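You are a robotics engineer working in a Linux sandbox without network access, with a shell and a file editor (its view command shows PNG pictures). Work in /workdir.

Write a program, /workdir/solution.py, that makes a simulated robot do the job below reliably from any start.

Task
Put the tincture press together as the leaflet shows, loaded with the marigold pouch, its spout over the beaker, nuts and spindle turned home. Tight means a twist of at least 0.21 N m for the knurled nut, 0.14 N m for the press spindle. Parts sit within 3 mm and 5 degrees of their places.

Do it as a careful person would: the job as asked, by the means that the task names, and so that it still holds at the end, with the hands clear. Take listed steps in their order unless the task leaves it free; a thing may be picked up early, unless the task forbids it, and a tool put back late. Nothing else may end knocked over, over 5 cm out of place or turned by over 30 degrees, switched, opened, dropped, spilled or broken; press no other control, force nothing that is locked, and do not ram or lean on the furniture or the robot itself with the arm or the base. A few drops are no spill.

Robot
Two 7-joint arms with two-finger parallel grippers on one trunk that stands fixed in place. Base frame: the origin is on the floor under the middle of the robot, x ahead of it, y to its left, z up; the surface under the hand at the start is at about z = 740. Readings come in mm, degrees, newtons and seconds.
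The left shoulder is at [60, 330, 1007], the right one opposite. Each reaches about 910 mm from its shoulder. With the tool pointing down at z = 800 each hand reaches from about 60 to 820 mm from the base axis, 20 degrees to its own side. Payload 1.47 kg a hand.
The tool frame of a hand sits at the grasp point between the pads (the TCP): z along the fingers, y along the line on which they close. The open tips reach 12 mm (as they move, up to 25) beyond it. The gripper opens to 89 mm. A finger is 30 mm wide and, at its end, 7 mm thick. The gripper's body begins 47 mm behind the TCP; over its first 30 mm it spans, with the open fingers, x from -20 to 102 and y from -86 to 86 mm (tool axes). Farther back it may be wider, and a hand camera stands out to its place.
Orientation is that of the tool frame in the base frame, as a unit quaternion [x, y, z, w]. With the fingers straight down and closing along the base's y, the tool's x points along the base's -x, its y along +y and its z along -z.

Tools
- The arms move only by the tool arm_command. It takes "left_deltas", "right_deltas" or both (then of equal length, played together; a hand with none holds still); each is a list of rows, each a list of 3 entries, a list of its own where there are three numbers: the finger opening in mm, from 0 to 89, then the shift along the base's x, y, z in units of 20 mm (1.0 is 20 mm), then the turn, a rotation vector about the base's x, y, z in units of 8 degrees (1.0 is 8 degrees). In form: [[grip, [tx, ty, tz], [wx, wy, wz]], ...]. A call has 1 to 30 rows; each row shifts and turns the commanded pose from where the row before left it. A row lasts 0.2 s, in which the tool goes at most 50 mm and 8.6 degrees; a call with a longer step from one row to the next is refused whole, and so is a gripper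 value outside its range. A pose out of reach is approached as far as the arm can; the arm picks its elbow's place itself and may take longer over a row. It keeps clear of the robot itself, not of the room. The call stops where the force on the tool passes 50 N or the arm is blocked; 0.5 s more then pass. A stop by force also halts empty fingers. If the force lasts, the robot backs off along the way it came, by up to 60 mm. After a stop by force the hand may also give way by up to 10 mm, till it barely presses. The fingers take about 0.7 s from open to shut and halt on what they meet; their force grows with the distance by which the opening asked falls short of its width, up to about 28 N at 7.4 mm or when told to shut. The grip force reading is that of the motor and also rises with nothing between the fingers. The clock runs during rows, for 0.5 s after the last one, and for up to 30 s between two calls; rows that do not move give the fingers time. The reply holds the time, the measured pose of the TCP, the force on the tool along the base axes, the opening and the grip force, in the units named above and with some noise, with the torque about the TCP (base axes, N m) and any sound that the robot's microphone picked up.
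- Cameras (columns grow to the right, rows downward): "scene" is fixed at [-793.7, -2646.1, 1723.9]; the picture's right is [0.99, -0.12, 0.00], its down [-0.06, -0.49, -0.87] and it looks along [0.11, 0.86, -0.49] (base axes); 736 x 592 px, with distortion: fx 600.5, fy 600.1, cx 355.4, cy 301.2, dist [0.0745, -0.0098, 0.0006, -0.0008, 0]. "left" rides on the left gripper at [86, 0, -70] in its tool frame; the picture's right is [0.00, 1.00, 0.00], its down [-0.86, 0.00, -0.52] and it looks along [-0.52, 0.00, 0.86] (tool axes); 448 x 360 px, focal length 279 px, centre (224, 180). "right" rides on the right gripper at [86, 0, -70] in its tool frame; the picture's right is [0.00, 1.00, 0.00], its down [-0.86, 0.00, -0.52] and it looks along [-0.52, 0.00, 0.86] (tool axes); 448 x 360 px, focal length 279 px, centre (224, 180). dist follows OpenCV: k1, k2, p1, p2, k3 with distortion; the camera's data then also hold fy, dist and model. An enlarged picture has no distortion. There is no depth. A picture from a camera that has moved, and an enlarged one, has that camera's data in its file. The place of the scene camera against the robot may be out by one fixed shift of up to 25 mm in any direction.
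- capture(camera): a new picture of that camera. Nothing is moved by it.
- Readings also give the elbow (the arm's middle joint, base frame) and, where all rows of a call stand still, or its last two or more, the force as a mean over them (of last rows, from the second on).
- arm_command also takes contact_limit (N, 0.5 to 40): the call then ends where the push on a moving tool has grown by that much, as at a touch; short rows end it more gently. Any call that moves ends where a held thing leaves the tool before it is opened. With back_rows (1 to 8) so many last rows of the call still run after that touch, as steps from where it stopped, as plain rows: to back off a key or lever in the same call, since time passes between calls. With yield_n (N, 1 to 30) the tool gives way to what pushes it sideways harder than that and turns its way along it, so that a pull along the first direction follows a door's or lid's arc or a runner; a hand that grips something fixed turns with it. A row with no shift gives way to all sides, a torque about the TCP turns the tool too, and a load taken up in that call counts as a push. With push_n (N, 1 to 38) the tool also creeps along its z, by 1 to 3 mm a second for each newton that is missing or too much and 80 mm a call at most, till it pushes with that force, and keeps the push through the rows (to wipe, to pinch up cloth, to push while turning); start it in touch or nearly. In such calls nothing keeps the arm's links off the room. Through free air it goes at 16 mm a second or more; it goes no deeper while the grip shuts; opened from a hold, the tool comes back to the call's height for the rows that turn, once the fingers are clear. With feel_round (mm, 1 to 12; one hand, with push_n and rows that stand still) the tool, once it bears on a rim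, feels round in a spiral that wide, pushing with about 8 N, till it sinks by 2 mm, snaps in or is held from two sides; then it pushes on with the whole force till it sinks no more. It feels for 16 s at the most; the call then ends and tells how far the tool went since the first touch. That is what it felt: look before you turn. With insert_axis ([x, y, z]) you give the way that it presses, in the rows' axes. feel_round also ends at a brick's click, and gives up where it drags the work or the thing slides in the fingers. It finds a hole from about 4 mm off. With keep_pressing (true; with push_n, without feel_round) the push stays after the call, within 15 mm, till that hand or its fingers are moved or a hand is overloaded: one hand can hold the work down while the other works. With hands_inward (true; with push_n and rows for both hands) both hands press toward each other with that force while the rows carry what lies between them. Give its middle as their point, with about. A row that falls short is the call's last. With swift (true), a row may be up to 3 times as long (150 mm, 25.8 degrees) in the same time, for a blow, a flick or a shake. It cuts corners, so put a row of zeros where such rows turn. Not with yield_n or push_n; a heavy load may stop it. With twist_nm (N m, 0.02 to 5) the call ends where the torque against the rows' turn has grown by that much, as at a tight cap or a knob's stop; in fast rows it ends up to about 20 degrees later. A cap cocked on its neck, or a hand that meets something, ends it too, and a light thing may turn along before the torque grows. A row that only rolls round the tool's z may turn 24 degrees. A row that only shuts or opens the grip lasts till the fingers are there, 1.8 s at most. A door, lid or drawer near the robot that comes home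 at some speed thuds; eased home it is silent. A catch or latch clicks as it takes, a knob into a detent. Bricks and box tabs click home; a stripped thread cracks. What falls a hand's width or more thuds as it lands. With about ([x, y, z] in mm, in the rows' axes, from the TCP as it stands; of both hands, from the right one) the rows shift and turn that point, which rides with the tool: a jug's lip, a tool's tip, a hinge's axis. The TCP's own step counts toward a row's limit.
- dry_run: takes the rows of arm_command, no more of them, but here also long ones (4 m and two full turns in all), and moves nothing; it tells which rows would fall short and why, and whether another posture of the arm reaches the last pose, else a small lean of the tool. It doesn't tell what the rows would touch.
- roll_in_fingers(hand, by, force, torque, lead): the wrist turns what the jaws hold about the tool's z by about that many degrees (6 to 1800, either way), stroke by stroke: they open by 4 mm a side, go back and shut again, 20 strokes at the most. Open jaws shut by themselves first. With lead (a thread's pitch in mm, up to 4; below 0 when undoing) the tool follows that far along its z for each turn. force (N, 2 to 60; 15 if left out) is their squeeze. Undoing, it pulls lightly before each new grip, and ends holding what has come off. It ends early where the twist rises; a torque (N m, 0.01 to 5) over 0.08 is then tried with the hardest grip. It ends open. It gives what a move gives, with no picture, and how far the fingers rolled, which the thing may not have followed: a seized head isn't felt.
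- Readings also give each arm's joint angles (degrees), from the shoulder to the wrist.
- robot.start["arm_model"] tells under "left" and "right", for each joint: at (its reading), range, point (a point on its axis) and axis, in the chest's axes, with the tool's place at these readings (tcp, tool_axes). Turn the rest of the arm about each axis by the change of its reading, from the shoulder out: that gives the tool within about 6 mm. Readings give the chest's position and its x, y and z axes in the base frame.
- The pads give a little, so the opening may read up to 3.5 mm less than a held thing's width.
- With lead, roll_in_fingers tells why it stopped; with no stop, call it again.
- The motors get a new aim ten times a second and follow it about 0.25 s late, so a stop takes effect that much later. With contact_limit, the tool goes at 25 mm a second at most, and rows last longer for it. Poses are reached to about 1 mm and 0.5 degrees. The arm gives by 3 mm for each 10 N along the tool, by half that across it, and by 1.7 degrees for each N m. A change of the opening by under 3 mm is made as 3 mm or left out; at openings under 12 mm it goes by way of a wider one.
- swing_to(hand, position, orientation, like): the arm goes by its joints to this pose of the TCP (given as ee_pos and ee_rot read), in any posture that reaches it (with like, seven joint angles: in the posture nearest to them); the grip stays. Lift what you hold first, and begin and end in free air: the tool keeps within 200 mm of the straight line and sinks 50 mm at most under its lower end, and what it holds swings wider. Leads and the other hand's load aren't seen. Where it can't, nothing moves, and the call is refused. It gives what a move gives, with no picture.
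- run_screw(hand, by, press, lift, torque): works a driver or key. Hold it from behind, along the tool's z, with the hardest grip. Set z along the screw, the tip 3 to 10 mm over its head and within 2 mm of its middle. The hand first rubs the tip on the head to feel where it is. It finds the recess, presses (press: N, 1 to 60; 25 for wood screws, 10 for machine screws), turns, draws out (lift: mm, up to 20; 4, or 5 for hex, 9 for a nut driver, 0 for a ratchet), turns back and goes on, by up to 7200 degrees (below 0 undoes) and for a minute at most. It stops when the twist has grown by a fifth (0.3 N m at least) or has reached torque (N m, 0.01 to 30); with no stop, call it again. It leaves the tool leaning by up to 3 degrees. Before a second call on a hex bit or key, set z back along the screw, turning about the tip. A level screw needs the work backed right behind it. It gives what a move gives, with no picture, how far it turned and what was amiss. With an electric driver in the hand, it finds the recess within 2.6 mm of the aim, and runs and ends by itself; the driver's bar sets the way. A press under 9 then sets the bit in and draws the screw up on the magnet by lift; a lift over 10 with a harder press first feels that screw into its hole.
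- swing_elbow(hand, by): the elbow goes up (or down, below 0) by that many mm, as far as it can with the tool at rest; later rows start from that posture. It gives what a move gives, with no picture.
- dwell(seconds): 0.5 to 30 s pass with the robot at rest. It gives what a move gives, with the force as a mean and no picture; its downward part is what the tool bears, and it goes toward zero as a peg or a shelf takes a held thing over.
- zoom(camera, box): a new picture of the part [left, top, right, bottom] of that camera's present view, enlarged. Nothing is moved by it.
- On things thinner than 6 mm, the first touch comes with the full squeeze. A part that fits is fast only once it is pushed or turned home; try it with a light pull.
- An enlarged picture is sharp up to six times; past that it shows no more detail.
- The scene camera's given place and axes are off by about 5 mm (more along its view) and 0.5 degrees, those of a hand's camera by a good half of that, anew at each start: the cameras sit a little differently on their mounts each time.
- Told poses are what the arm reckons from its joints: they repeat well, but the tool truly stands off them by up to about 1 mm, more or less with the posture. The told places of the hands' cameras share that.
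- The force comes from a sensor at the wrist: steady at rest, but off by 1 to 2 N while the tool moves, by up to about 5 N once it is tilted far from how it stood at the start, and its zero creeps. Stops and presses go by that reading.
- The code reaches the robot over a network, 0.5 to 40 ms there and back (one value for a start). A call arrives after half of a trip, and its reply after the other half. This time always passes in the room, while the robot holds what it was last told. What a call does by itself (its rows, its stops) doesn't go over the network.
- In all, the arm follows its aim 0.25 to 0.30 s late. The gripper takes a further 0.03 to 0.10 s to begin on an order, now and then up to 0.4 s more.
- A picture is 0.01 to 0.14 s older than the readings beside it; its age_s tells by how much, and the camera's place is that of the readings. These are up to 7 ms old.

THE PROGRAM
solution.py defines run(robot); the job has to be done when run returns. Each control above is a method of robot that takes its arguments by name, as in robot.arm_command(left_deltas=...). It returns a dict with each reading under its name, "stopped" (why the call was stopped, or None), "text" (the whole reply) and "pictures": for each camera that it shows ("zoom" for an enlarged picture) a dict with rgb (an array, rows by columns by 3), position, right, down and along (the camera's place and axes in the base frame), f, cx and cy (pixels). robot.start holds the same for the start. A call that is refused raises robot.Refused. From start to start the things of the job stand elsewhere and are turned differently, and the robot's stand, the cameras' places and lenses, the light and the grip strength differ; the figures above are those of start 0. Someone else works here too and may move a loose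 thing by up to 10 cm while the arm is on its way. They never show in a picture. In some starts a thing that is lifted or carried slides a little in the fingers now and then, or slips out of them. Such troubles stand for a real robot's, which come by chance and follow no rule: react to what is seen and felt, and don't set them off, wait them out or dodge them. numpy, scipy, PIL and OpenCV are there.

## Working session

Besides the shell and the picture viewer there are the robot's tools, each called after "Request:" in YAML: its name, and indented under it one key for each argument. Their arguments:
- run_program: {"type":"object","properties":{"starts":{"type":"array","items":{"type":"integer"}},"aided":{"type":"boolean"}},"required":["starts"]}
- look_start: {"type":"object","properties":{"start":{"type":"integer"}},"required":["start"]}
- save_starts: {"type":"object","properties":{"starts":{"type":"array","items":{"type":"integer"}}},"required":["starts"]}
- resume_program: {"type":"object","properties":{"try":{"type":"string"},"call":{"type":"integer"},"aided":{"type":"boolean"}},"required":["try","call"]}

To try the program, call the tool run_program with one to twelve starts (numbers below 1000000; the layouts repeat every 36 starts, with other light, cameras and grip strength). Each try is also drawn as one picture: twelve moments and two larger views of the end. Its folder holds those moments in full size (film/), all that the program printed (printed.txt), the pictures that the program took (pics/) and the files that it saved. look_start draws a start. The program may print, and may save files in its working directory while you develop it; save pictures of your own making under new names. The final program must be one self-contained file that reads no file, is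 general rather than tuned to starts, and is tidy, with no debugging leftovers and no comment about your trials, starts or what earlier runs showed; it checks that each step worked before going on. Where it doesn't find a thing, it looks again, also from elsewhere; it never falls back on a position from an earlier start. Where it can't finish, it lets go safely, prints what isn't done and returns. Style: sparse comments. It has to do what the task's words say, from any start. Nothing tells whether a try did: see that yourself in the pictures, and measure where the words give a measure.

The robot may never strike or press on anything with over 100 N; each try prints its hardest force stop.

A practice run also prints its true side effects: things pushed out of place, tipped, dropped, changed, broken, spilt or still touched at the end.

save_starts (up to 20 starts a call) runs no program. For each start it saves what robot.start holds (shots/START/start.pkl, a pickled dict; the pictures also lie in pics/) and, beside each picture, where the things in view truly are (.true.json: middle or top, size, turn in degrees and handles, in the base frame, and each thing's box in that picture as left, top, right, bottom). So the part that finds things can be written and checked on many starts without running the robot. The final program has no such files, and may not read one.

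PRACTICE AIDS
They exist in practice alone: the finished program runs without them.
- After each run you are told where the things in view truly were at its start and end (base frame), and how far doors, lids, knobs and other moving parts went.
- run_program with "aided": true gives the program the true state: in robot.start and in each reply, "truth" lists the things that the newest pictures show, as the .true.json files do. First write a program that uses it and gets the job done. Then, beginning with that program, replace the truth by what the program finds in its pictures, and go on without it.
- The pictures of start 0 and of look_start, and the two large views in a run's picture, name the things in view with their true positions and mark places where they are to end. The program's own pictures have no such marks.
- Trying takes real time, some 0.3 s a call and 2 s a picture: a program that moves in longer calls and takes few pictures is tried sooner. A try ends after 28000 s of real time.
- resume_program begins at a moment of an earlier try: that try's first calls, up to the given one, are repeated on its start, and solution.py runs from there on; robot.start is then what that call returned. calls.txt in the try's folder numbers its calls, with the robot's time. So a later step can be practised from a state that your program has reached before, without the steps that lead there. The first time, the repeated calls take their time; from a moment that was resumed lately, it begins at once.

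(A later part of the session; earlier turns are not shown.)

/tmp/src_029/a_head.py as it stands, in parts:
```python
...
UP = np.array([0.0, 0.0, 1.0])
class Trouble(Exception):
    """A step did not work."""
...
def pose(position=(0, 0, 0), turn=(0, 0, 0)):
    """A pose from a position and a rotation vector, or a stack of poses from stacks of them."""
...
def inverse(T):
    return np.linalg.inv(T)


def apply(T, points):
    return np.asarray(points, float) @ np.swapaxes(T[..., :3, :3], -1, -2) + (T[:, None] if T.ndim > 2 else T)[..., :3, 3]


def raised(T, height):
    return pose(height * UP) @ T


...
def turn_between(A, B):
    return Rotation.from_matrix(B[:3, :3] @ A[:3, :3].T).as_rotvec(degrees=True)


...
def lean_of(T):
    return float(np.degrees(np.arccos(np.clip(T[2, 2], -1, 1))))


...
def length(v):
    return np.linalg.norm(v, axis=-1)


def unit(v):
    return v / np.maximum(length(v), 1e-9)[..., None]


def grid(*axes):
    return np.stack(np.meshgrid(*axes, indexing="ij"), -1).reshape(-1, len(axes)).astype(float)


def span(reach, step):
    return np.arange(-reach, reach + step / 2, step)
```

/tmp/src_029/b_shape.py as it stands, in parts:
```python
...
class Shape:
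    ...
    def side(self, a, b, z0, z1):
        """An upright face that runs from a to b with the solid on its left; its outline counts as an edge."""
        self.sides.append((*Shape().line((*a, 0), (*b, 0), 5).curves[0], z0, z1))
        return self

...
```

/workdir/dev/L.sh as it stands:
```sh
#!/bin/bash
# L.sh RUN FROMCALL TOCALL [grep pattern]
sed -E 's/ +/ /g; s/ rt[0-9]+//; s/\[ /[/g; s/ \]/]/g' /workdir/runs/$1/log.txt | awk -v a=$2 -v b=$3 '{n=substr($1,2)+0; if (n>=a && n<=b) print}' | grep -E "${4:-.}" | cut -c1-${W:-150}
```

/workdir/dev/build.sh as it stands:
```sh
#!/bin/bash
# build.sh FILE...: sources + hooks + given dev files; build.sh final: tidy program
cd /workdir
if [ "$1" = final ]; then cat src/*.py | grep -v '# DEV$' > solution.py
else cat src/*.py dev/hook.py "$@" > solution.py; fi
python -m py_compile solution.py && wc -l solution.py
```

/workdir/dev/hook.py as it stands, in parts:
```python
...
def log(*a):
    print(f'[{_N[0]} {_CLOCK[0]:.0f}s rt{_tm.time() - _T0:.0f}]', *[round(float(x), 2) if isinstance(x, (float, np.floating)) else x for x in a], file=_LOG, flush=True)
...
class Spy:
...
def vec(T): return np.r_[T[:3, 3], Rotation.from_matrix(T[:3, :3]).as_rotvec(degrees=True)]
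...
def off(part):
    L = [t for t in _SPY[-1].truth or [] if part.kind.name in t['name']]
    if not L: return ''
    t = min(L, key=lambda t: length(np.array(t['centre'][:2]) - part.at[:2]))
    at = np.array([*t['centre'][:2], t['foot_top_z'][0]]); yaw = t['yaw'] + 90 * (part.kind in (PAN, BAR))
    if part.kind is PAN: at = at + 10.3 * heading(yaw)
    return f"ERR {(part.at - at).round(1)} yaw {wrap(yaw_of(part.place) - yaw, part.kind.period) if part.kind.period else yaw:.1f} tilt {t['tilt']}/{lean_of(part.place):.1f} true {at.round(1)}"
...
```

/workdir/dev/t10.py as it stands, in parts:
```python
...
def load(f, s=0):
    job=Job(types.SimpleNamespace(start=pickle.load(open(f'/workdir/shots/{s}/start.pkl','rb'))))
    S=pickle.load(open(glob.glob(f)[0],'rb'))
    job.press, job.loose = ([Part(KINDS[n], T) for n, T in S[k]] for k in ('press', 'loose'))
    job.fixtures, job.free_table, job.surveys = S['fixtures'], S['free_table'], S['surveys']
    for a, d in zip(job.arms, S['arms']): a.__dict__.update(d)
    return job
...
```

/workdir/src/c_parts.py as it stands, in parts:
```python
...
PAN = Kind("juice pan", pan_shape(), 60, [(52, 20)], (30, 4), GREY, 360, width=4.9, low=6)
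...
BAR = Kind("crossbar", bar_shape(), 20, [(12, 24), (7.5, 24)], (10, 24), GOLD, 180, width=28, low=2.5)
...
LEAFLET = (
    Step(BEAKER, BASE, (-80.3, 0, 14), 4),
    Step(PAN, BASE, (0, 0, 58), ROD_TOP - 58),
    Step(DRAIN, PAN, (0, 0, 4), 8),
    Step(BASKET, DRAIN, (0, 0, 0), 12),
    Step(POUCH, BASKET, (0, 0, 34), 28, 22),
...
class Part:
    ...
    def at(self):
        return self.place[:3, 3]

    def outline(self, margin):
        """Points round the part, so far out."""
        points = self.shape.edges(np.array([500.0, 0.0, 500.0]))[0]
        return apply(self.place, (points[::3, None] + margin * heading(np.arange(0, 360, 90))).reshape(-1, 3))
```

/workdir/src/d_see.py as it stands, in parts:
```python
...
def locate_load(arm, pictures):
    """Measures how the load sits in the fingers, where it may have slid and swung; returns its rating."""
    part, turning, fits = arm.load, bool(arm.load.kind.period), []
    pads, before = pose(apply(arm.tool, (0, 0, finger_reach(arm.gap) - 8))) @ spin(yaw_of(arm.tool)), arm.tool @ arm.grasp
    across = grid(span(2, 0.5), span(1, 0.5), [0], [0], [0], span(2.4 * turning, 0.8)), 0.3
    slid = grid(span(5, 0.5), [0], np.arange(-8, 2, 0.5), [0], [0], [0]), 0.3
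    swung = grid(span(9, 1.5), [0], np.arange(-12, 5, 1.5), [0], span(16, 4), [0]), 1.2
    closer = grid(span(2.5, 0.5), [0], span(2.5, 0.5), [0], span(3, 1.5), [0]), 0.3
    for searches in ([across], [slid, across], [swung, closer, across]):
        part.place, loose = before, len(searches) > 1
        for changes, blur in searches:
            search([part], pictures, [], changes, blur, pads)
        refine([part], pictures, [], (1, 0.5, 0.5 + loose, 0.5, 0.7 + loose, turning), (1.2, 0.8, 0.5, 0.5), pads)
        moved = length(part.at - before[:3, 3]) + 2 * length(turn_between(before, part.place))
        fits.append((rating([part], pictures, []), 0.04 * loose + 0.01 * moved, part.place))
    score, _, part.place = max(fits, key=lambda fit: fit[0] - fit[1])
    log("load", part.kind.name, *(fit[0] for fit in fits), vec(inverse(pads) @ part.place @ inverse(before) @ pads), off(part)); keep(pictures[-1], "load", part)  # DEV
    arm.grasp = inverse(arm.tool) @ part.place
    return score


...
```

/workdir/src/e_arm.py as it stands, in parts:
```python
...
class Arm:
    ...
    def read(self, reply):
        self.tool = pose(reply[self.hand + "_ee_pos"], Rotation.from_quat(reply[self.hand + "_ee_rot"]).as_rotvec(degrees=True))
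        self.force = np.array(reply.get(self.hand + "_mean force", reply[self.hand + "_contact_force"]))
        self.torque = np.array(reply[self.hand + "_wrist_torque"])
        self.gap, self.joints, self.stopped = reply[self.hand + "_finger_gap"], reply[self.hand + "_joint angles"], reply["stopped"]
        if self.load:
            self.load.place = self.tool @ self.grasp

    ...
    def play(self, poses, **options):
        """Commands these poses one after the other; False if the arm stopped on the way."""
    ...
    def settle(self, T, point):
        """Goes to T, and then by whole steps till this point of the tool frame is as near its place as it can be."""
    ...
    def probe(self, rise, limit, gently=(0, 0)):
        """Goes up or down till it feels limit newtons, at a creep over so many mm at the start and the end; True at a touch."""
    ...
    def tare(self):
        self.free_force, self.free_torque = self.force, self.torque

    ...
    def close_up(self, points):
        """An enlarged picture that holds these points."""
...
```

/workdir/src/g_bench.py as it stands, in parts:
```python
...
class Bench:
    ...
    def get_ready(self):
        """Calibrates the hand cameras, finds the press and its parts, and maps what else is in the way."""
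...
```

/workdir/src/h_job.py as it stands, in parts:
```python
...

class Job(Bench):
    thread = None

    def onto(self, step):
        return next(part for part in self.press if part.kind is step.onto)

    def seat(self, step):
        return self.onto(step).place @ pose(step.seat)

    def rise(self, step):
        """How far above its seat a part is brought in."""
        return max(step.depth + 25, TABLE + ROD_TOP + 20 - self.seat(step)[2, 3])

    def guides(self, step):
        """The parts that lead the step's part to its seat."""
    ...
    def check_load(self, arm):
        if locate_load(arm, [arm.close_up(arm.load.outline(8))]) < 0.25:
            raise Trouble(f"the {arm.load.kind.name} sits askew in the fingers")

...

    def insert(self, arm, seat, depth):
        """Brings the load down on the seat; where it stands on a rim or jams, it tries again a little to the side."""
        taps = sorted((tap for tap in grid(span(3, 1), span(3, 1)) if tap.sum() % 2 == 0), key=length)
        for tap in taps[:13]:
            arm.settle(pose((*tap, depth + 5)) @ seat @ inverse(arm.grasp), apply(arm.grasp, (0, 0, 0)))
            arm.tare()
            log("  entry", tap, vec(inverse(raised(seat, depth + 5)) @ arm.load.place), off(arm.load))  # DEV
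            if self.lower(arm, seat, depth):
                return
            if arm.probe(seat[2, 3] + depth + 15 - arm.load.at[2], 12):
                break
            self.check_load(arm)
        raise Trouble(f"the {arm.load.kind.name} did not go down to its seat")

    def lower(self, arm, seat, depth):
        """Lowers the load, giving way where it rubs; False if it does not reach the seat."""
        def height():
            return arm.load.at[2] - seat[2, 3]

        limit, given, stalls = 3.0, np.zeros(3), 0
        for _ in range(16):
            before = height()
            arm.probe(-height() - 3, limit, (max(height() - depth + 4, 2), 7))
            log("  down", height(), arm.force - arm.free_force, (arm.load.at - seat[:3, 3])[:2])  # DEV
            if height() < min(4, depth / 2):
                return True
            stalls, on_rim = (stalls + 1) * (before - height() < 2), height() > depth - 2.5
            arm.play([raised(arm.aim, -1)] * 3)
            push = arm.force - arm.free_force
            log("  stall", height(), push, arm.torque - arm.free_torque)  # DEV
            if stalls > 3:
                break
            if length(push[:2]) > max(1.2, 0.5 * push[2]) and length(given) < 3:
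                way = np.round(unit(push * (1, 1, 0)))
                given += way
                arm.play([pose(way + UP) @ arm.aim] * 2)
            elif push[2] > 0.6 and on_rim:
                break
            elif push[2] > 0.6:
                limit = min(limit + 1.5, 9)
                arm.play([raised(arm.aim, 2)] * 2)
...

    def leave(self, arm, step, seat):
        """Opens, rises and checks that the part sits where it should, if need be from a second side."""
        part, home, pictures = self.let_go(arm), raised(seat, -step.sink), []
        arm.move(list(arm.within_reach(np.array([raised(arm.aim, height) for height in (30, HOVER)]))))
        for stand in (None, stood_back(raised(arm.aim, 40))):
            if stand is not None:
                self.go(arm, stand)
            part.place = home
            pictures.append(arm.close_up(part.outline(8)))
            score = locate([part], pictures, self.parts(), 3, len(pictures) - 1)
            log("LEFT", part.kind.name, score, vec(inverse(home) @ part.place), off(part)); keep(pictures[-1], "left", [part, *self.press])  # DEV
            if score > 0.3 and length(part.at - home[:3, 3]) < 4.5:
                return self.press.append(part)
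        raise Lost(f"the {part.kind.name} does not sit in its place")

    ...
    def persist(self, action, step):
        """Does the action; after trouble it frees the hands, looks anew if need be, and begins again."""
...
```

```bash
cd /workdir && python - <<'EOF'
p='src/d_see.py'; s=open(p).read()
s=s.replace("0.04 * loose + 0.01 * moved","0.03 * loose + 0.006 * moved")
open(p,'w').write(s)
p='src/h_job.py'; s=open(p).read()
old=s[s.index('    def insert('):s.index('    def leave(')]
new='''    def insert(self, arm, seat, depth):
        """Brings the load down on the seat; where it stands on a rim or jams, it tries again a little to the side."""
        first = arm.grasp
        for tap in itertools.chain([(0, 0)], itertools.islice(self.taps, 12)):
            arm.settle(pose((*tap, depth + 5)) @ seat @ inverse(arm.grasp), apply(arm.grasp, (0, 0, 0)))
            arm.tare()
            log("  entry", tap, vec(inverse(raised(seat, depth + 5)) @ arm.load.place), off(arm.load))  # DEV
            if self.lower(arm, seat, depth):
                return
            if arm.probe(seat[2, 3] + depth + 15 - arm.load.at[2], 12):
                break
            self.check_load(arm)
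            if length(turn_between(first, arm.grasp)) > 5:
                break
        raise Trouble(f"the {arm.load.kind.name} did not go down to its seat")

    def lower(self, arm, seat, depth):
        """Lowers the load, giving way where it rubs; False if it does not reach the seat."""
        def height():
            return arm.load.at[2] - seat[2, 3]

        # A part that spans both rods swings in the fingers before a touch is felt, so it is watched on the way.
        watched = arm.load.kind in (PAN, BAR)
        stops, limit, given, stalls = [depth - 5, depth - 15] * watched + [-3], 3.0, np.zeros(3), 0
        for _ in range(18):
            before = height()
            way = next(stop for stop in stops if stop < before - 2) - before
            touched = arm.probe(way, limit - (watched and before > depth - 3), (max(before - depth + 4, 2), 7 * (before + way < 0)))
            log("  down", height(), touched, arm.force - arm.free_force, (arm.load.at - seat[:3, 3])[:2])  # DEV
            if height() < 5.5:
                return True
            stalls, on_rim = (stalls + 1) * (before - height() < 2), height() > depth - 2.5 - 2 * watched
            arm.play([raised(arm.aim, -touched)] * 3)
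            push = arm.force - arm.free_force
            log("  stall", height(), push, arm.torque - arm.free_torque)  # DEV
            if watched:
                locate_load(arm, [arm.close_up(arm.load.outline(8))])
            if stalls > 3 or (watched and lean_of(arm.load.place) > 2.5):
                break
            if length(push[:2]) > max(1.2, 0.5 * push[2]) and length(given) < 3:
                aside = np.round(unit(push * (1, 1, 0)))
                given += aside
                arm.play([pose(aside + UP) @ arm.aim] * 2)
            elif push[2] > 0.6 and on_rim:
                break
            elif push[2] > 0.6 and touched:
                limit = min(limit + 1.5, 4.5 if watched else 9)
                arm.play([raised(arm.aim, 2)] * 2)
        return False

'''
s=s.replace(old,new)
s=s.replace('''class Job(Bench):
    thread = None

''','''class Job(Bench):
    def __init__(self, robot):
        super().__init__(robot)
        self.thread = None
        self.taps = itertools.cycle(sorted((tap for tap in grid(span(2, 1), span(2, 1)) if tap.sum() % 2 == 0), key=length)[1:])

''')
open(p,'w').write(s)
EOF
grep -n "squeeze" src/*.py
cat > dev/e7.py <<'EOF'
import traceback
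def run(robot):
    job = Job(Spy(robot))
    step = LEAFLET[1]
    try:
        job.get_ready()
        def insert(arm, seat, depth):
            first = arm.grasp
            for tap in [(0, 0), (1, 0), (-1, 0), (0, 1), (0, -1), (1, 1), (-1, -1), (2, 0), (0, 2), (-2, 0), (0, -2), (0, 0)]:
                arm.settle(pose((*tap, depth + 5)) @ seat @ inverse(arm.grasp), apply(arm.grasp, (0, 0, 0)))
                arm.tare()
                log("ENTRY", tap, vec(inverse(raised(seat, depth + 5)) @ arm.load.place), off(arm.load))
                ok = job.lower(arm, raised(seat, depth - 45), 45)
                log("RESULT", tap, ok, vec(inverse(first) @ arm.grasp))
                if arm.probe(seat[2, 3] + depth + 15 - arm.load.at[2], 12): log('JAM UP'); break
                job.check_load(arm)
                if length(turn_between(first, arm.grasp)) > 6: log('SWUNG'); break
            Job.insert(job, arm, seat, depth)
        job.insert = insert
        job.persist(job.fit, step)
    except Exception:
        log('FAIL', traceback.format_exc())
LIMIT = 1200
EOF
dev/build.sh dev/e7.py
```

```text
src/c_parts.py:17:    squeeze: float = 0  # the opening asked while it is held
src/c_parts.py:92:              [(20.2, 38)], (10, 10), (-0.05, 0.05, 0.25), width=41, squeeze=33, low=21)
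src/c_parts.py:98:             [(23.5, 32)], (12, 42), (-0.05, -0.25, 0.12), width=46.5, squeeze=38.5, low=28)
src/h_job.py:181:        arm.grip(kind.squeeze)
1739 solution.py
```

Request:
run_program:
  starts: [110,116,118,130,141,72]
  aided: true

```text
start 110: the program ran to its end; ended at 891 s after 943 calls; force stops 0; side effects: none; picture: runs/039_start110/film.png
truly, at the start (base frame, mm): small beaker middle [502.0, -93.0, 759.0], turned 104.0 degrees; juice pan middle [574.0, 269.0, 750.0], turned -14.0 degrees; drain plate middle [843.0, -86.0, 746.0], turned -37.0 degrees; press basket middle [522.0, 42.0, 771.0], turned -83.0 degrees; marigold pouch middle [769.0, 346.0, 761.0], turned -152.0 degrees; pressing plate middle [779.0, 201.0, 752.0], turned -157.0 degrees; spacer tube middle [738.0, -205.0, 804.0], turned -90.0 degrees; spacer tube middle [738.0, -260.0, 804.0], turned -90.0 degrees; crossbar middle [836.0, -252.0, 752.0], turned 108.0 degrees; handwheel middle [631.0, -269.0, 750.0], turned 105.0 degrees; knurled nut middle [760.0, -401.0, 748.0], turned 165.0 degrees; knurled nut middle [473.0, -231.0, 748.0], turned -130.0 degrees; press spindle middle [738.0, -330.0, 802.0], turned -90.0 degrees; press base middle [676.0, -30.0, 846.0], turned -90.0 degrees
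truly, at the end (base frame, mm): small beaker middle [502.0, -93.0, 759.0], turned 104.0 degrees; juice pan middle [696.0, -30.0, 808.0], turned -90.0 degrees; drain plate middle [843.0, -86.0, 746.0], turned -37.0 degrees; press basket middle [522.0, 42.0, 771.0], turned -83.0 degrees; marigold pouch middle [769.0, 346.0, 761.0], turned -152.0 degrees; spacer tube middle [738.0, -205.0, 804.0], turned -90.0 degrees; spacer tube middle [738.0, -260.0, 804.0], turned -90.0 degrees; crossbar middle [836.0, -252.0, 752.0], turned 108.0 degrees; handwheel middle [631.0, -269.0, 750.0], turned 105.0 degrees; knurled nut middle [760.0, -401.0, 748.0], turned 165.0 degrees; knurled nut middle [473.0, -231.0, 748.0], turned -130.0 degrees; press spindle middle [738.0, -330.0, 802.0], turned -90.0 degrees

start 116: the program ran to its end; ended at 322 s after 291 calls; force stops 0; side effects: none; picture: runs/039_start116/film.png
truly, at the start (base frame, mm): small beaker middle [620.0, -76.0, 759.0], turned 1.0 degrees; juice pan middle [682.0, 520.0, 750.0], turned -12.0 degrees; drain plate middle [667.0, 274.0, 746.0], turned -111.0 degrees; press basket middle [671.0, 367.0, 771.0], turned 69.0 degrees; marigold pouch middle [465.0, 444.0, 761.0], turned -83.0 degrees; pressing plate middle [540.0, 269.0, 752.0], turned 80.0 degrees; spacer tube middle [688.0, -55.0, 804.0], turned -90.0 degrees; spacer tube middle [688.0, -110.0, 804.0], turned -90.0 degrees; crossbar middle [746.0, -281.0, 752.0], turned 10.0 degrees; handwheel middle [504.0, -128.0, 750.0], turned -49.0 degrees; knurled nut middle [480.0, 17.0, 748.0], turned 98.0 degrees; knurled nut middle [490.0, 160.0, 748.0], turned 29.0 degrees; press spindle middle [688.0, -180.0, 802.0],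 turned -90.0 degrees; press base middle [626.0, 120.0, 846.0], turned -90.0 degrees
truly, at the end (base frame, mm): small beaker middle [620.0, -76.0, 759.0], turned 1.0 degrees; juice pan middle [646.0, 120.0, 808.0], turned -90.0 degrees; drain plate middle [667.0, 274.0, 746.0], turned -111.0 degrees; press basket middle [671.0, 367.0, 771.0], turned 69.0 degrees; marigold pouch middle [465.0, 444.0, 761.0], turned -83.0 degrees; pressing plate middle [540.0, 269.0, 752.0], turned 80.0 degrees; spacer tube middle [688.0, -55.0, 804.0], turned -90.0 degrees; spacer tube middle [688.0, -110.0, 804.0], turned -90.0 degrees; crossbar middle [746.0, -281.0, 752.0], turned 10.0 degrees; handwheel middle [504.0, -128.0, 750.0], turned -49.0 degrees; knurled nut middle [480.0, 17.0, 748.0], turned 98.0 degrees; knurled nut middle [490.0, 160.0, 748.0], turned 29.0 degrees; press spindle middle [688.0, -180.0, 802.0], turned -90.0 degrees; press base middle [626.0, 120.0, 846.0], turned -90.0 degrees; leaflet middle [923.0, 39.0, 873.0], turned -95.0 degrees

start 118: the program ran to its end; ended at 323 s after 295 calls; force stops 0; side effects: none; picture: runs/039_start118/film.png
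truly, at the start (base frame, mm): small beaker middle [674.0, -144.0, 759.0], turned -48.0 degrees; juice pan middle [607.0, 313.0, 750.0], turned -175.0 degrees; drain plate middle [672.0, 186.0, 746.0], turned -59.0 degrees; press basket middle [717.0, 464.0, 771.0], turned -95.0 degrees; marigold pouch middle [824.0, 184.0, 761.0], turned 8.0 degrees; pressing plate middle [500.0, 46.0, 752.0], turned 142.0 degrees; spacer tube middle [738.0, -155.0, 804.0], turned -90.0 degrees; spacer tube middle [738.0, -210.0, 804.0], turned -90.0 degrees; crossbar middle [849.0, -253.0, 752.0], turned -102.0 degrees; handwheel middle [572.0, -239.0, 750.0], turned -152.0 degrees; knurled nut middle [549.0, 148.0, 748.0], turned -59.0 degrees; knurled nut middle [467.0, -236.0, 748.0], turned 106.0 degrees; press spindle middle [738.0, -280.0, 802.0], turned -90.0 degrees; press base middle [676.0, 20.0, 846.0], turned -90.0 degrees
truly, at the end (base frame, mm): small beaker middle [674.0, -144.0, 759.0], turned -48.0 degrees; juice pan middle [696.0, 20.0, 808.0], turned -90.0 degrees; drain plate middle [672.0, 186.0, 746.0], turned -59.0 degrees; press basket middle [717.0, 464.0, 771.0], turned -95.0 degrees; pressing plate middle [500.0, 46.0, 752.0], turned 142.0 degrees; spacer tube middle [738.0, -155.0, 804.0], turned -90.0 degrees; spacer tube middle [738.0, -210.0, 804.0], turned -90.0 degrees; crossbar middle [849.0, -253.0, 752.0], turned -102.0 degrees; handwheel middle [572.0, -239.0, 750.0], turned -152.0 degrees; knurled nut middle [549.0, 148.0, 748.0], turned -59.0 degrees; knurled nut middle [467.0, -236.0, 748.0], turned 106.0 degrees; press spindle middle [738.0, -280.0, 802.0], turned -90.0 degrees; press base middle [676.0, 20.0, 846.0], turned -90.0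 degrees; leaflet middle [999.0, 14.0, 873.0], turned -88.0 degrees

start 130: the program ran to its end; ended at 338 s after 286 calls; force stops 0; side effects: none; picture: runs/039_start130/film.png
truly, at the start (base frame, mm): small beaker middle [578.0, -98.0, 759.0], turned -134.0 degrees; juice pan middle [520.0, 454.0, 750.0], turned -149.0 degrees; drain plate middle [764.0, 138.0, 746.0], turned -33.0 degrees; press basket middle [550.0, 281.0, 771.0], turned -4.0 degrees; marigold pouch middle [732.0, 300.0, 761.0], turned 38.0 degrees; pressing plate middle [442.0, -125.0, 752.0], turned -14.0 degrees; spacer tube middle [688.0, -55.0, 804.0], turned -90.0 degrees; spacer tube middle [688.0, -110.0, 804.0], turned -90.0 degrees; crossbar middle [763.0, -156.0, 752.0], turned 99.0 degrees; handwheel middle [591.0, -246.0, 750.0], turned -37.0 degrees; knurled nut middle [501.0, 160.0, 748.0], turned 70.0 degrees; knurled nut middle [457.0, 101.0, 748.0], turned 155.0 degrees; press spindle middle [688.0, -180.0, 802.0], turned -90.0 degrees; press base middle [626.0, 120.0, 846.0], turned -90.0 degrees
truly, at the end (base frame, mm): small beaker middle [578.0, -98.0, 759.0], turned -134.0 degrees; juice pan middle [646.0, 120.0, 808.0], turned -90.0 degrees; drain plate middle [764.0, 138.0, 746.0], turned -33.0 degrees; press basket middle [550.0, 281.0, 771.0], turned -4.0 degrees; pressing plate middle [442.0, -125.0, 752.0], turned -14.0 degrees; spacer tube middle [688.0, -55.0, 804.0], turned -90.0 degrees; spacer tube middle [688.0, -110.0, 804.0], turned -90.0 degrees; crossbar middle [763.0, -156.0, 752.0], turned 99.0 degrees; handwheel middle [591.0, -246.0, 750.0], turned -37.0 degrees; knurled nut middle [501.0, 160.0, 748.0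], turned 70.0 degrees; knurled nut middle [457.0, 101.0, 748.0], turned 155.0 degrees; press spindle middle [688.0, -180.0, 802.0], turned -90.0 degrees; press base middle [626.0, 120.0, 846.0], turned -90.0 degrees; leaflet middle [920.0, -2.0, 873.0], turned -89.0 degrees

start 141: the program ran to its end; ended at 303 s after 268 calls; force stops 0; side effects: none; picture: runs/039_start141/film.png
truly, at the start (base frame, mm): small beaker middle [383.0, 103.0, 759.0], turned -164.0 degrees; juice pan middle [519.0, 420.0, 750.0], turned 104.0 degrees; drain plate middle [718.0, 246.0, 746.0], turned 140.0 degrees; press basket middle [722.0, 382.0, 771.0], turned -42.0 degrees; marigold pouch middle [700.0, 525.0, 761.0], turned -92.0 degrees; pressing plate middle [398.0, 249.0, 752.0], turned -80.0 degrees; spacer tube middle [638.0, -55.0, 804.0], turned -90.0 degrees; spacer tube middle [638.0, -110.0, 804.0], turned -90.0 degrees; crossbar middle [646.0, -12.0, 752.0], turned -176.0 degrees; handwheel middle [487.0, -112.0, 750.0], turned 105.0 degrees; knurled nut middle [450.0, 172.0, 748.0], turned 50.0 degrees; knurled nut middle [453.0, 85.0, 748.0], turned -175.0 degrees; press spindle middle [638.0, -180.0, 802.0], turned -90.0 degrees; press base middle [576.0, 120.0, 846.0], turned -90.0 degrees
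truly, at the end (base frame, mm): small beaker middle [383.0, 103.0, 759.0], turned -164.0 degrees; juice pan middle [597.0, 120.0, 808.0], turned -90.0 degrees; drain plate middle [718.0, 246.0, 746.0], turned 140.0 degrees; press basket middle [722.0, 382.0, 771.0], turned -42.0 degrees; marigold pouch middle [700.0, 525.0, 761.0], turned -92.0 degrees; pressing plate middle [398.0, 249.0, 752.0], turned -80.0 degrees; spacer tube middle [638.0, -55.0, 804.0], turned -90.0 degrees; spacer tube middle [638.0, -110.0, 804.0], turned -90.0 degrees; crossbar middle [646.0, -12.0, 752.0], turned -176.0 degrees; handwheel middle [487.0, -112.0, 750.0], turned 105.0 degrees; knurled nut middle [450.0, 172.0, 748.0], turned 50.0 degrees; knurled nut middle [453.0, 85.0, 748.0], turned -175.0 degrees; press spindle middle [638.0, -180.0, 802.0], turned -90.0 degrees; press base middle [576.0, 120.0, 846.0], turned -90.0 degrees; leaflet middle [902.0, 146.0, 873.0], turned -93.0 degrees

start 72: the program ran to its end; ended at 299 s after 287 calls; force stops 0; side effects: none; picture: runs/039_start72/film.png
truly, at the start (base frame, mm): small beaker middle [364.0, -181.0, 759.0], turned 38.0 degrees; juice pan middle [467.0, 150.0, 750.0], turned 100.0 degrees; drain plate middle [678.0, -18.0, 746.0], turned -45.0 degrees; press basket middle [716.0, 262.0, 771.0], turned 30.0 degrees; marigold pouch middle [698.0, 383.0, 761.0], turned 99.0 degrees; pressing plate middle [621.0, 144.0, 752.0], turned -169.0 degrees; spacer tube middle [588.0, -255.0, 804.0], turned -90.0 degrees; spacer tube middle [588.0, -310.0, 804.0], turned -90.0 degrees; crossbar middle [448.0, -281.0, 752.0], turned -161.0 degrees; handwheel middle [455.0, -390.0, 750.0], turned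 27.0 degrees; knurled nut middle [368.0, -119.0, 748.0], turned 78.0 degrees; knurled nut middle [713.0, -344.0, 748.0], turned -61.0 degrees; press spindle middle [588.0, -380.0, 802.0], turned -90.0 degrees; press base middle [526.0, -80.0, 846.0], turned -90.0 degrees
truly, at the end (base frame, mm): small beaker middle [364.0, -181.0, 759.0], turned 38.0 degrees; juice pan middle [547.0, -81.0, 808.0], turned -90.0 degrees; drain plate middle [678.0, -18.0, 746.0], turned -45.0 degrees; press basket middle [716.0, 262.0, 771.0], turned 30.0 degrees; marigold pouch middle [698.0, 383.0, 761.0], turned 99.0 degrees; pressing plate middle [621.0, 144.0, 752.0], turned -169.0 degrees; spacer tube middle [588.0, -255.0, 804.0], turned -90.0 degrees; spacer tube middle [588.0, -310.0, 804.0], turned -90.0 degrees; crossbar middle [448.0, -281.0, 752.0], turned -161.0 degrees; handwheel middle [455.0, -390.0, 750.0], turned 27.0 degrees; knurled nut middle [368.0, -119.0, 748.0], turned 78.0 degrees; knurled nut middle [713.0, -344.0, 748.0], turned -61.0 degrees; press spindle middle [588.0, -380.0, 802.0], turned -90.0 degrees; press base middle [526.0, -80.0, 846.0], turned -90.0 degrees; leaflet middle [854.0, -126.0, 873.0], turned -90.0 degrees
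```

```bash
cd /workdir && for s in 110 116 118 130 141 72; do echo "== $s"; W=120 dev/L.sh 039_start$s 0 10000 "PLAN|RESULT|TROUBLE|SWUNG|JAM|frame|seat|LEFT" | sed -E 's/^\[[0-9]+ /[/' | head -32; done
```

```text
== 110
[74s] PLAN juice pan RELAY 80.97 left 4.9 [10.76 -0. 0.] [-65. -0. 0.] [576.67 280.17 740.] [580. 180. 740.]
[108s] PLAN juice pan direct 36.01 right 4.9 [120. -5. 0.] [119.95 -5. 0.] [580. 180. 740.] [707.95 -30.23 798.52]
[120s] frame 0.64 [0.36 0.59 0. 0. 0. -0.13]
[122s] seat 0.68 [0.04 -0.11 0.27 0. 0. 0.1] [708.35 -29.76 798.79] 144.2 
[138s] frame 0.61 [0.33 -0.14 0. 0. 0. -0.1]
[155s] RESULT (0, 0) True [-0.23 0.2 -0.21 -0.47 0.02 0.11]
[178s] RESULT (1, 0) True [0. -0.12 -0.45 -0.92 0.02 -0.03]
[194s] RESULT (-1, 0) True [-0.09 -0.19 -0.7 -1.26 0.1 -0.05]
[214s] RESULT (0, 1) True [0.07 -0.36 -0.71 -1.82 -0.16 -0.18]
[235s] RESULT (0, -1) True [0.37 -0.5 -0.58 -1.78 -0.48 -0.26]
[258s] RESULT (1, 1) True [0.33 -0.41 -0.33 -1.65 -0.72 -0.21]
[274s] RESULT (-1, -1) True [0.22 -0.45 -0.56 -1.77 -0.54 -0.21]
[283s] RESULT (2, 0) False [0.28 -0.49 -0.62 -2. -0.65 -0.23]
[294s] RESULT (0, 2) False [0.46 -0.65 -0.38 -1.97 -0.96 -0.32]
[311s] RESULT (-2, 0) True [0.43 -0.58 -0.49 -2.14 -1.06 -0.22]
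[332s] RESULT (0, -2) True [0.46 -0.76 -0.65 -2.69 -1.28 -0.32]
[348s] RESULT (0, 0) True [0.39 -0.75 -0.84 -2.94 -1.21 -0.2]
[375s] TROUBLE Trouble('the juice pan did not go down to its seat') [array([339.7, 410. , 1130.2]), array([664.7, -5
[388s] PLAN juice pan direct 37.39 right 4.9 [119.34 -10. 0.] [119.82 -10. 0.] [581.19 180.37 740.81] [708.3 -29.65 
[395s] frame 0.66 [0.45 -0.21 0. 0. 0. 0.06]
[397s] seat 0.64 [-0.27 0.06 0.44 0. 0. -0.1] [708.49 -29.8 798.96] 143.82 
[409s] TROUBLE Lost('the juice pan slipped from the fingers') [array([339.8, 410.1, 1130.]), array([536.8, 161.4, 81
[440s] PLAN juice pan direct 37.21 right 4.9 [120.91 -10. 0.] [119.88 -10. 0.] [580.39 180.9 740.] [708.76 -29.86 79
[456s] frame 0.63 [-0.08 0.09 0. 0. 0. -0.13]
[458s] seat 0.63 [-0.3 0.09 0.52 0. 0. 0.08] [708.38 -29.68 799.03] 144.14 
[477s] TROUBLE Lost('the juice pan slipped from the fingers') [array([340.1, 410.2, 1129.9]), array([538.1, 161. , 8
[508s] PLAN juice pan direct 36.75 right 4.9 [118.16 -10. 0.] [119.76 -10. 0.] [575.91 177.57 740.] [708.68 -29.77 7
[526s] frame 0.65 [-0.9 -0.11 0. 0. 0. 0.43]
[528s] seat 0.67 [-0.21 0.13 -0.06 0. 0. 0.04] [707.57 -29.75 798.46] 143.73 
[550s] frame 0.55 [0.17 0.23 0. 0. 0. -0.2]
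[565s] RESULT (0, 0) True [-0.17 0.09 0.14 0.01 0.04 -0.02]
[575s] RESULT (1, 0) False [1. -0.9 -2.09 -1.02 -0.28 0.84]
== 116
[76s] PLAN juice pan direct 21.62 left 4.9 [-42.32 -5. 0.] [-120.03 -5. -0.] [684.61 531.01 740.] [657.85 120.38 798
[98s] frame 0.7 [-0.07 -0.35 0. 0. 0. 0.12]
[100s] seat 0.63 [0.03 0.21 -0.63 0. 0. -0.04] [657.82 120.23 797.8] 144.32 
[117s] frame 0.69 [-0.25 0.16 0. 0. 0. -0.01]
[132s] RESULT (0, 0) True [0.14 0.11 -0.27 0.27 0.21 -0.01]
[154s] RESULT (1, 0) True [0.21 0.32 -0.65 1.01 0.33 -0.12]
[171s] RESULT (-1, 0) True [0.26 0.48 -0.97 1.32 0.46 -0.1]
[188s] RESULT (0, 1) True [0.17 0.35 -0.96 1.25 0.58 -0.39]
[202s] RESULT (0, -1) False [0.43 0.56 -0.22 1.69 -0.3 -0.24]
[209s] RESULT (1, 1) False [0.29 0.48 -0.29 1.83 -0.5 -0.41]
[224s] RESULT (-1, -1) True [0.36 0.56 -0.4 1.88 -0.59 -0.48]
[234s] RESULT (2, 0) False [0.5 0.62 -0.29 1.99 -0.85 -0.48]
[252s] RESULT (0, 2) True [0.59 0.73 -0.43 2.19 -1.01 -0.53]
[272s] RESULT (-2, 0) True [0.11 0.44 -0.33 2.8 -1.49 -0.41]
[282s] RESULT (0, -2) False [-0.01 0.58 -0.55 3.02 -1.46 -0.4]
[292s] RESULT (0, 0) False [0.06 0.66 -0.62 3.27 -1.57 -0.38]
[322s] LEFT juice pan 0.78 [-0.29 0.23 0. 0. 0. -0.05] ERR [1.2 0.5 -0.2] yaw 0.0 tilt 0/0.0 true [656.3 120. 798.]
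== 118
[74s] PLAN juice pan direct 27.32 left 4.9 [35.05 -10. 0.] [119.95 -10. 0.] [606.09 300.33 740.] [706.77 20.21 798.9
[91s] frame 0.72 [0.23 -0.3 0. 0. 0. 0.12]
[93s] seat 0.68 [-0.07 0.05 -0.05 0. 0. -0.09] [706.94 19.95 798.86] 143.71 
[111s] frame 0.67 [-0.12 -0.03 0. 0. 0. 0.]
[125s] RESULT (0, 0) True [-0.2 0.03 -0.08 0. 0.2 -0.05]
[140s] RESULT (1, 0) True [-0.39 0.16 -0.19 -0.17 0.44 0.03]
[158s] RESULT (-1, 0) True [-0.62 0.33 -0.26 -0.18 0.64 0.04]
[178s] RESULT (0, 1) True [-0.7 0.3 -0.17 -0.43 0.43 -0.11]
[188s] RESULT (0, -1) False [-0.43 0.18 -0.19 -0.59 0.32 -0.12]
[199s] RESULT (1, 1) False [-0.56 0.15 -0.16 -0.71 0.17 -0.16]
[216s] RESULT (-1, -1) True [-0.53 0.17 -0.16 -1.05 -0.06 -0.17]
[226s] RESULT (2, 0) False [0.29 -0.48 0.03 -1.41 -0.46 -0.75]
[248s] RESULT (0, 2) True [-0.64 0.06 -0.16 -1.54 -0.49 -0.29]
[267s] RESULT (-2, 0) True [-1.01 0.25 -0.44 -1.76 -0.26 -0.09]
[279s] RESULT (0, -2) False [0.66 -0.91 0.04 -1.75 -0.48 -1.25]
[297s] RESULT (0, 0) True [-0.51 -0.06 -0.18 -1.8 -0.48 -0.31]
[323s] LEFT juice pan 0.75 [0.15 -0.49 0. 0. 0. -0.02] ERR [0.8 -0.5 0.9] yaw -0.0 tilt 0/0.0 true [706.3 20. 798.]
== 130
[79s] PLAN juice pan direct 24.74 left 4.9 [61.1 -5. 0.] [119.99 -5. 0.] [526.23 443.74 740.] [658.14 119.68 798.37]
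[101s] frame 0.75 [-0.5 0.71 0. 0. 0. -0.01]
[104s] seat 0.74 [0.1 -0.12 -0.01 0. 0. -0.07] [657.74 120.28 798.36] 143.81 
[126s] frame 0.7 [-0.35 0.18 0. 0. 0. -0.04]
[141s] RESULT (0, 0) True [0.04 -0.05 -0.24 -0.12 0.11 0.06]
[161s] RESULT (1, 0) True [0.05 -0.08 -0.3 -0.38 0.03 0.13]
[178s] RESULT (-1, 0) True [-0.31 0.07 -0.7 -0.6 0.34 0.42]
[194s] RESULT (0, 1) True [-0.12 -0.16 -0.88 -0.94 0.31 0.32]
[211s] RESULT (0, -1) True [-0.02 -0.26 -0.93 -1.08 0.3 0.29]
[221s] RESULT (1, 1) False [0.2 -0.38 -0.54 -1.11 -0.07 0.1]
[236s] RESULT (-1, -1) True [0.16 -0.31 -0.51 -1.01 -0.18 0.16]
[247s] RESULT (2, 0) False [2.03 -1.74 -2.01 -3.35 -1.58 0.25]
[255s] RESULT (0, 2) False [1.48 -1.54 -1.55 -3.25 -1.78 0.16]
[276s] RESULT (-2, 0) True [0.94 -1.21 -1.1 -3.37 -1.88 0.09]
[296s] RESULT (0, -2) True [0.82 -1.17 -1.13 -3.53 -1.8 0.07]
[313s] RESULT (0, 0) True [0.83 -1.24 -1.2 -3.58 -1.69 0.05]
[338s] LEFT juice pan 0.73 [-0.27 -0.07 0. 0. 0. 0.14] ERR [1.2 0.2 0.4] yaw 0.0 tilt 0/0.0 true [656.3 120. 798.]
== 141
[76s] PLAN juice pan direct 14.28 left 4.9 [104.26 -0. 0.] [-90.04 -0. 0.] [506.38 416.97 740.] [607.04 119.86 797.3
[97s] frame 0.7 [0.24 -0.53 0. 0. 0. 0.02]
[99s] seat 0.65 [-0.02 -0.17 0.49 0. 0. -0.02] [607.26 119.16 797.81] 144.18 
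[125s] frame 0.71 [-0.23 0.31 0. 0. 0. -0.14]
[142s] RESULT (0, 0) True [-0.24 0.07 -0.3 -0.05 -0.1 0.15]
[152s] RESULT (1, 0) False [-0.17 0.13 0.02 0.22 0.1 0.06]
[161s] RESULT (-1, 0) False [-0.44 0.16 -0.22 0.53 0.14 0.3]
[176s] RESULT (0, 1) True [-0.6 0.18 -0.44 0.51 0.11 0.53]
[186s] RESULT (0, -1) False [-0.58 0.32 -0.36 0.47 0.25 0.17]
[194s] RESULT (1, 1) False [-0.39 0.27 0.01 0.6 0.46 0.06]
[202s] RESULT (-1, -1) False [-0.29 0.22 0.01 0.6 0.37 -0.01]
[210s] RESULT (2, 0) False [-0.39 0.23 0.07 0.71 0.39 0.09]
[228s] RESULT (0, 2) True [-0.46 0.1 -0.07 0.58 0.27 0.38]
[248s] RESULT (-2, 0) True [-0.41 0.24 -0.63 0.45 -0.09 0.38]
[259s] RESULT (0, -2) False [-0.49 0.27 -0.27 0.47 0.19 0.06]
[277s] RESULT (0, 0) True [-0.51 0.22 -0.31 0.59 0.21 0.35]
[303s] LEFT juice pan 0.73 [0.45 -0.18 0. 0. 0. -0.18] ERR [0.4 -1. -0.2] yaw -0.2 tilt 0/0.0 true [607.3 120. 798.]
== 72
[72s] PLAN juice pan direct 10.91 right 4.9 [99.5 -0. 0.] [-90.02 -0. -0.] [455.89 148.12 740.] [558.24 -80.1 799.15
[93s] frame 0.7 [-0.38 -0.51 0. 0. 0. -0.01]
[95s] seat 0.63 [0. 0.3 -0.66 0. 0. 0.01] [557.87 -80.3 798.49] 143.83 
[121s] frame 0.6 [-0.25 0.46 0. 0. 0. -0.05]
[137s] RESULT (0, 0) True [-0.29 -0.03 -0.2 -0.15 -0.05 0.35]
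[148s] RESULT (1, 0) False [-0.4 0.05 -0.13 0.01 0.08 0.22]
[162s] RESULT (-1, 0) True [-0.39 0.1 -0.31 -0.09 0.07 0.47]
[185s] RESULT (0, 1) True [-0.46 -0.08 -0.17 -0.01 0.37 0.67]
[195s] RESULT (0, -1) False [-0.2 0.13 -0.35 0.11 0.23 0.12]
[202s] RESULT (1, 1) False [-0.53 0.13 -0.25 0.08 0.45 0.34]
[210s] RESULT (-1, -1) False [-0.55 0.07 -0.22 0.01 0.54 0.45]
[220s] RESULT (2, 0) False [-0.68 0.13 -0.41 0.05 0.51 0.42]
[228s] RESULT (0, 2) False [-1.2 0.03 -0.57 -0.03 0.47 0.87]
[236s] RESULT (-2, 0) False [-1.24 -0.03 -0.59 -0.16 0.57 0.98]
[247s] RESULT (0, -2) False [-0.63 0.04 -0.38 -0.28 0.79 0.48]
[255s] RESULT (0, 0) False [-0.96 0.02 -0.47 -0.24 0.81 0.73]
[299s] LEFT juice pan 0.76 [0.15 -0.33 0. 0. 0. 0.02] ERR [0.7 0.4 0.5] yaw -0.0 tilt 0/0.0 true [557.3 -81. 798.]
```

```bash
cd /workdir && W=150 dev/L.sh 039_start72 0 10000 "ENTRY|entry|down|stall|RESULT" | sed -E 's/^\[[0-9]+ /[/; s/ ERR.*tilt/ tilt/' | head -75
```

```text
[127s] ENTRY (0, 0) [-0.07 0.08 -0.04 0.18 0.16 0.13] tilt 0/0.2 true [556.3 -80. 956.]
[130s] down 40.2 False [-0.12 0.08 -0.05] [0.65 0.5]
[131s] stall 40.0 [-0.09 0.08 -0.05] [-0.01 -0.01 0.]
[132s] down 30.46 False [-0.22 0.08 0.15] [0.32 0.04]
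[133s] stall 30.66 [-0.12 0.05 0.12] [-0.01 0. 0.]
[137s] down -3.7 False [-0.22 0.18 0.25] [0.26 -0.13]
[137s] RESULT (0, 0) True [-0.29 -0.03 -0.2 -0.15 -0.05 0.35]
[144s] ENTRY (1, 0) [1.5 -0.6 0.54 0.25 0.07 -0.12] tilt 1/0.3 true [558.3 -81.2 956.]
[147s] down 43.01 True [-0.43 -0.1 0.29] [1.06 0.07]
[148s] stall 41.64 [-0.75 0.43 0.99] [0.11 0.05 0.02]
[148s] RESULT (1, 0) False [-0.4 0.05 -0.13 0.01 0.08 0.22]
[153s] ENTRY (-1, 0) [-1.05 0.23 0.43 0.34 0.24 -0.29] tilt 1/0.4 true [556.3 -80.2 956.]
[155s] down 39.93 False [0.09 -0.01 -0.15] [-0.55 0.33]
[156s] stall 40.13 [0.12 -0.06 -0.06] [0. -0.01 0.02]
[158s] down 29.63 False [-0.01 -0.01 0.05] [-0.42 -0.19]
[159s] stall 30.03 [-0.03 0. -0.01] [-0.02 -0.02 0.]
[162s] down 0.28 True [0.79 0.19 -0.25] [-0.62 0.26]
[162s] RESULT (-1, 0) True [-0.39 0.1 -0.31 -0.09 0.07 0.47]
[168s] ENTRY (0, 1) [-0.01 0.89 0.03 0.2 0.09 -0.06] tilt 1/0.2 true [557.3 -79.2 955.]
[171s] down 40.9 True [-0.29 -0.14 -0.06] [0.35 0.51]
[172s] stall 40.3 [-0.45 -0.08 0.21] [0. 0.03 0.06]
[174s] down 29.44 False [-0.29 0.06 0.14] [0.33 0.75]
[175s] stall 29.6 [-0.32 -0.11 -0.02] [-0.03 0.02 0.05]
[177s] down 17.79 True [-1.29 -0.54 0.54] [0.16 0.95]
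[178s] stall 17.06 [-0.89 -0.73 2.16] [-0.01 0.04 0.07]
[180s] down 16.57 True [-0.79 -0.54 0.14] [0.11 0.48]
[182s] stall 16.38 [-1.01 -0.4 -0.05] [-0.02 0.02 0.09]
[185s] down -3.6 False [-0.69 -0.64 -0.26] [-0.16 0.94]
[185s] RESULT (0, 1) True [-0.46 -0.08 -0.17 -0.01 0.37 0.67]
[191s] ENTRY (0, -1) [0.3 -1.31 1.06 0.56 0.24 -0.04] tilt 1/0.6 true [557.3 -82.2 956.]
[194s] down 43.53 True [-0.19 0.33 0.16] [0.55 -1.05]
[195s] stall 43.5 [-0.11 0.5 1.1] [-0.07 0.06 -0.04]
[195s] RESULT (0, -1) False [-0.2 0.13 -0.35 0.11 0.23 0.12]
[199s] ENTRY (1, 1) [1.57 0.94 0.55 0.47 0.58 0.17] tilt 1/0.7 true [559.3 -79.2 956.]
[201s] down 43.95 True [-0.06 -0.1 0.] [1.67 1.04]
[202s] stall 43.59 [-0.47 -0.26 1.1] [-0.09 0.11 -0.04]
[202s] RESULT (1, 1) False [-0.53 0.13 -0.25 0.08 0.45 0.34]
[207s] ENTRY (-1, -1) [-0.96 -1.33 0.29 0.5 0.54 0.26] tilt 1/0.7 true [556.3 -82. 956.]
[209s] down 44.89 True [0.07 -0.01 0.08] [-0.86 -1.73]
[210s] stall 43.99 [0.87 0.8 1.32] [-0.08 0.05 0.01]
[210s] RESULT (-1, -1) False [-0.55 0.07 -0.22 0.01 0.54 0.45]
[217s] ENTRY (2, 0) [1.84 0.2 -0.48 0.48 0.28 -0.04] tilt 1/0.6 true [559.3 -80.2 955.]
[219s] down 43.99 True [-0.49 0.39 0.31] [1.6 -0.35]
[220s] stall 43.89 [-0.59 0.33 1.08] [-0.06 0.05 -0.04]
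[220s] RESULT (2, 0) False [-0.68 0.13 -0.41 0.05 0.51 0.42]
[224s] ENTRY (0, 2) [0.24 1.71 -0.07 0.16 0.17 0.17] tilt 1/0.2 true [557.3 -79. 956.]
[227s] down 41.93 True [-0.47 -0.41 -0.17] [-0.06 1.31]
[228s] stall 41.87 [-0.34 -0.39 0.83] [0.03 0.04 0.05]
[228s] RESULT (0, 2) False [-1.2 0.03 -0.57 -0.03 0.47 0.87]
[232s] ENTRY (-2, 0) [-2.03 -0.11 -0.02 0.1 0.07 0.07] tilt 1/0.1 true [555.3 -80.2 955.]
[235s] down 43.45 True [0.15 -0.11 0.54] [-1.48 -0.16]
[236s] stall 43.65 [1.09 0.06 1.19] [-0.05 0.02 0.1]
[236s] RESULT (-2, 0) False [-1.24 -0.03 -0.59 -0.16 0.57 0.98]
[240s] ENTRY (0, -2) [-0.42 -1.91 0.32 0.26 0.39 0.17] tilt 1/0.5 true [557.3 -82.2 956.]
[242s] down 43.49 True [0.03 0.41 0.14] [-0.17 -1.65]
[244s] stall 43.89 [0.95 1.55 1.72] [-0.07 0.07 -0.02]
[246s] down 42.94 True [-0.07 0.01 0.04] [0.52 -0.76]
[247s] stall 42.61 [-0.24 0.25 0.88] [0.09 0.07 0.01]
[247s] RESULT (0, -2) False [-0.63 0.04 -0.38 -0.28 0.79 0.48]
[251s] ENTRY (0, 0) [0.05 0.14 -0.22 0.08 0.29 -0.02] tilt 1/0.3 true [557.3 -80.2 956.]
[254s] down 40.95 True [-0.49 0.16 -0.18] [-0.59 0.03]
[255s] stall 40.79 [-0.67 -0.43 1.8] [0.15 0.16 0.07]
[255s] RESULT (0, 0) False [-0.96 0.02 -0.47 -0.24 0.81 0.73]
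[260s] entry (0, 0) [-0.09 -0.09 0.53 0.36 0.32 0.03] tilt 1/0.5 true [557.3 -80.2 956.]
[262s] down 149.67 True [-0.17 0.09 0.04] [-0.38 -0.53]
[264s] stall 149.34 [-0.39 0.02 0.82] [0.11 0.09 0.03]
[268s] entry [-1. -1.] [-1.09 -1.28 0.11 0.41 0.3 0.26] tilt 1/0.5 true [556.3 -82.2 955.]
[270s] down 152.28 True [-0.03 0. 0.03] [-0.34 -1.62]
[271s] stall 152.08 [0.91 1.46 0.93] [-0.02 0.03 -0.02]
[274s] down 149.42 False [-1.13 0.4 1.53] [-0.17 0.05]
[275s] stall 149.33 [-1.26 0.65 1.55] [0.16 0.1 0.05]
[277s] down 148.11 True [-0.93 0.5 0.13] [-1.3 -0.56]
[278s] stall 147.6 [-0.47 0.21 0.02] [0.03 0.01 0.01]
[280s] down 137.94 False [-0.13 0.4 0.03] [-0.93 -0.53]
[281s] stall 138.24 [-0.21 0.39 -0.17] [0.02 -0.02 0.]
```

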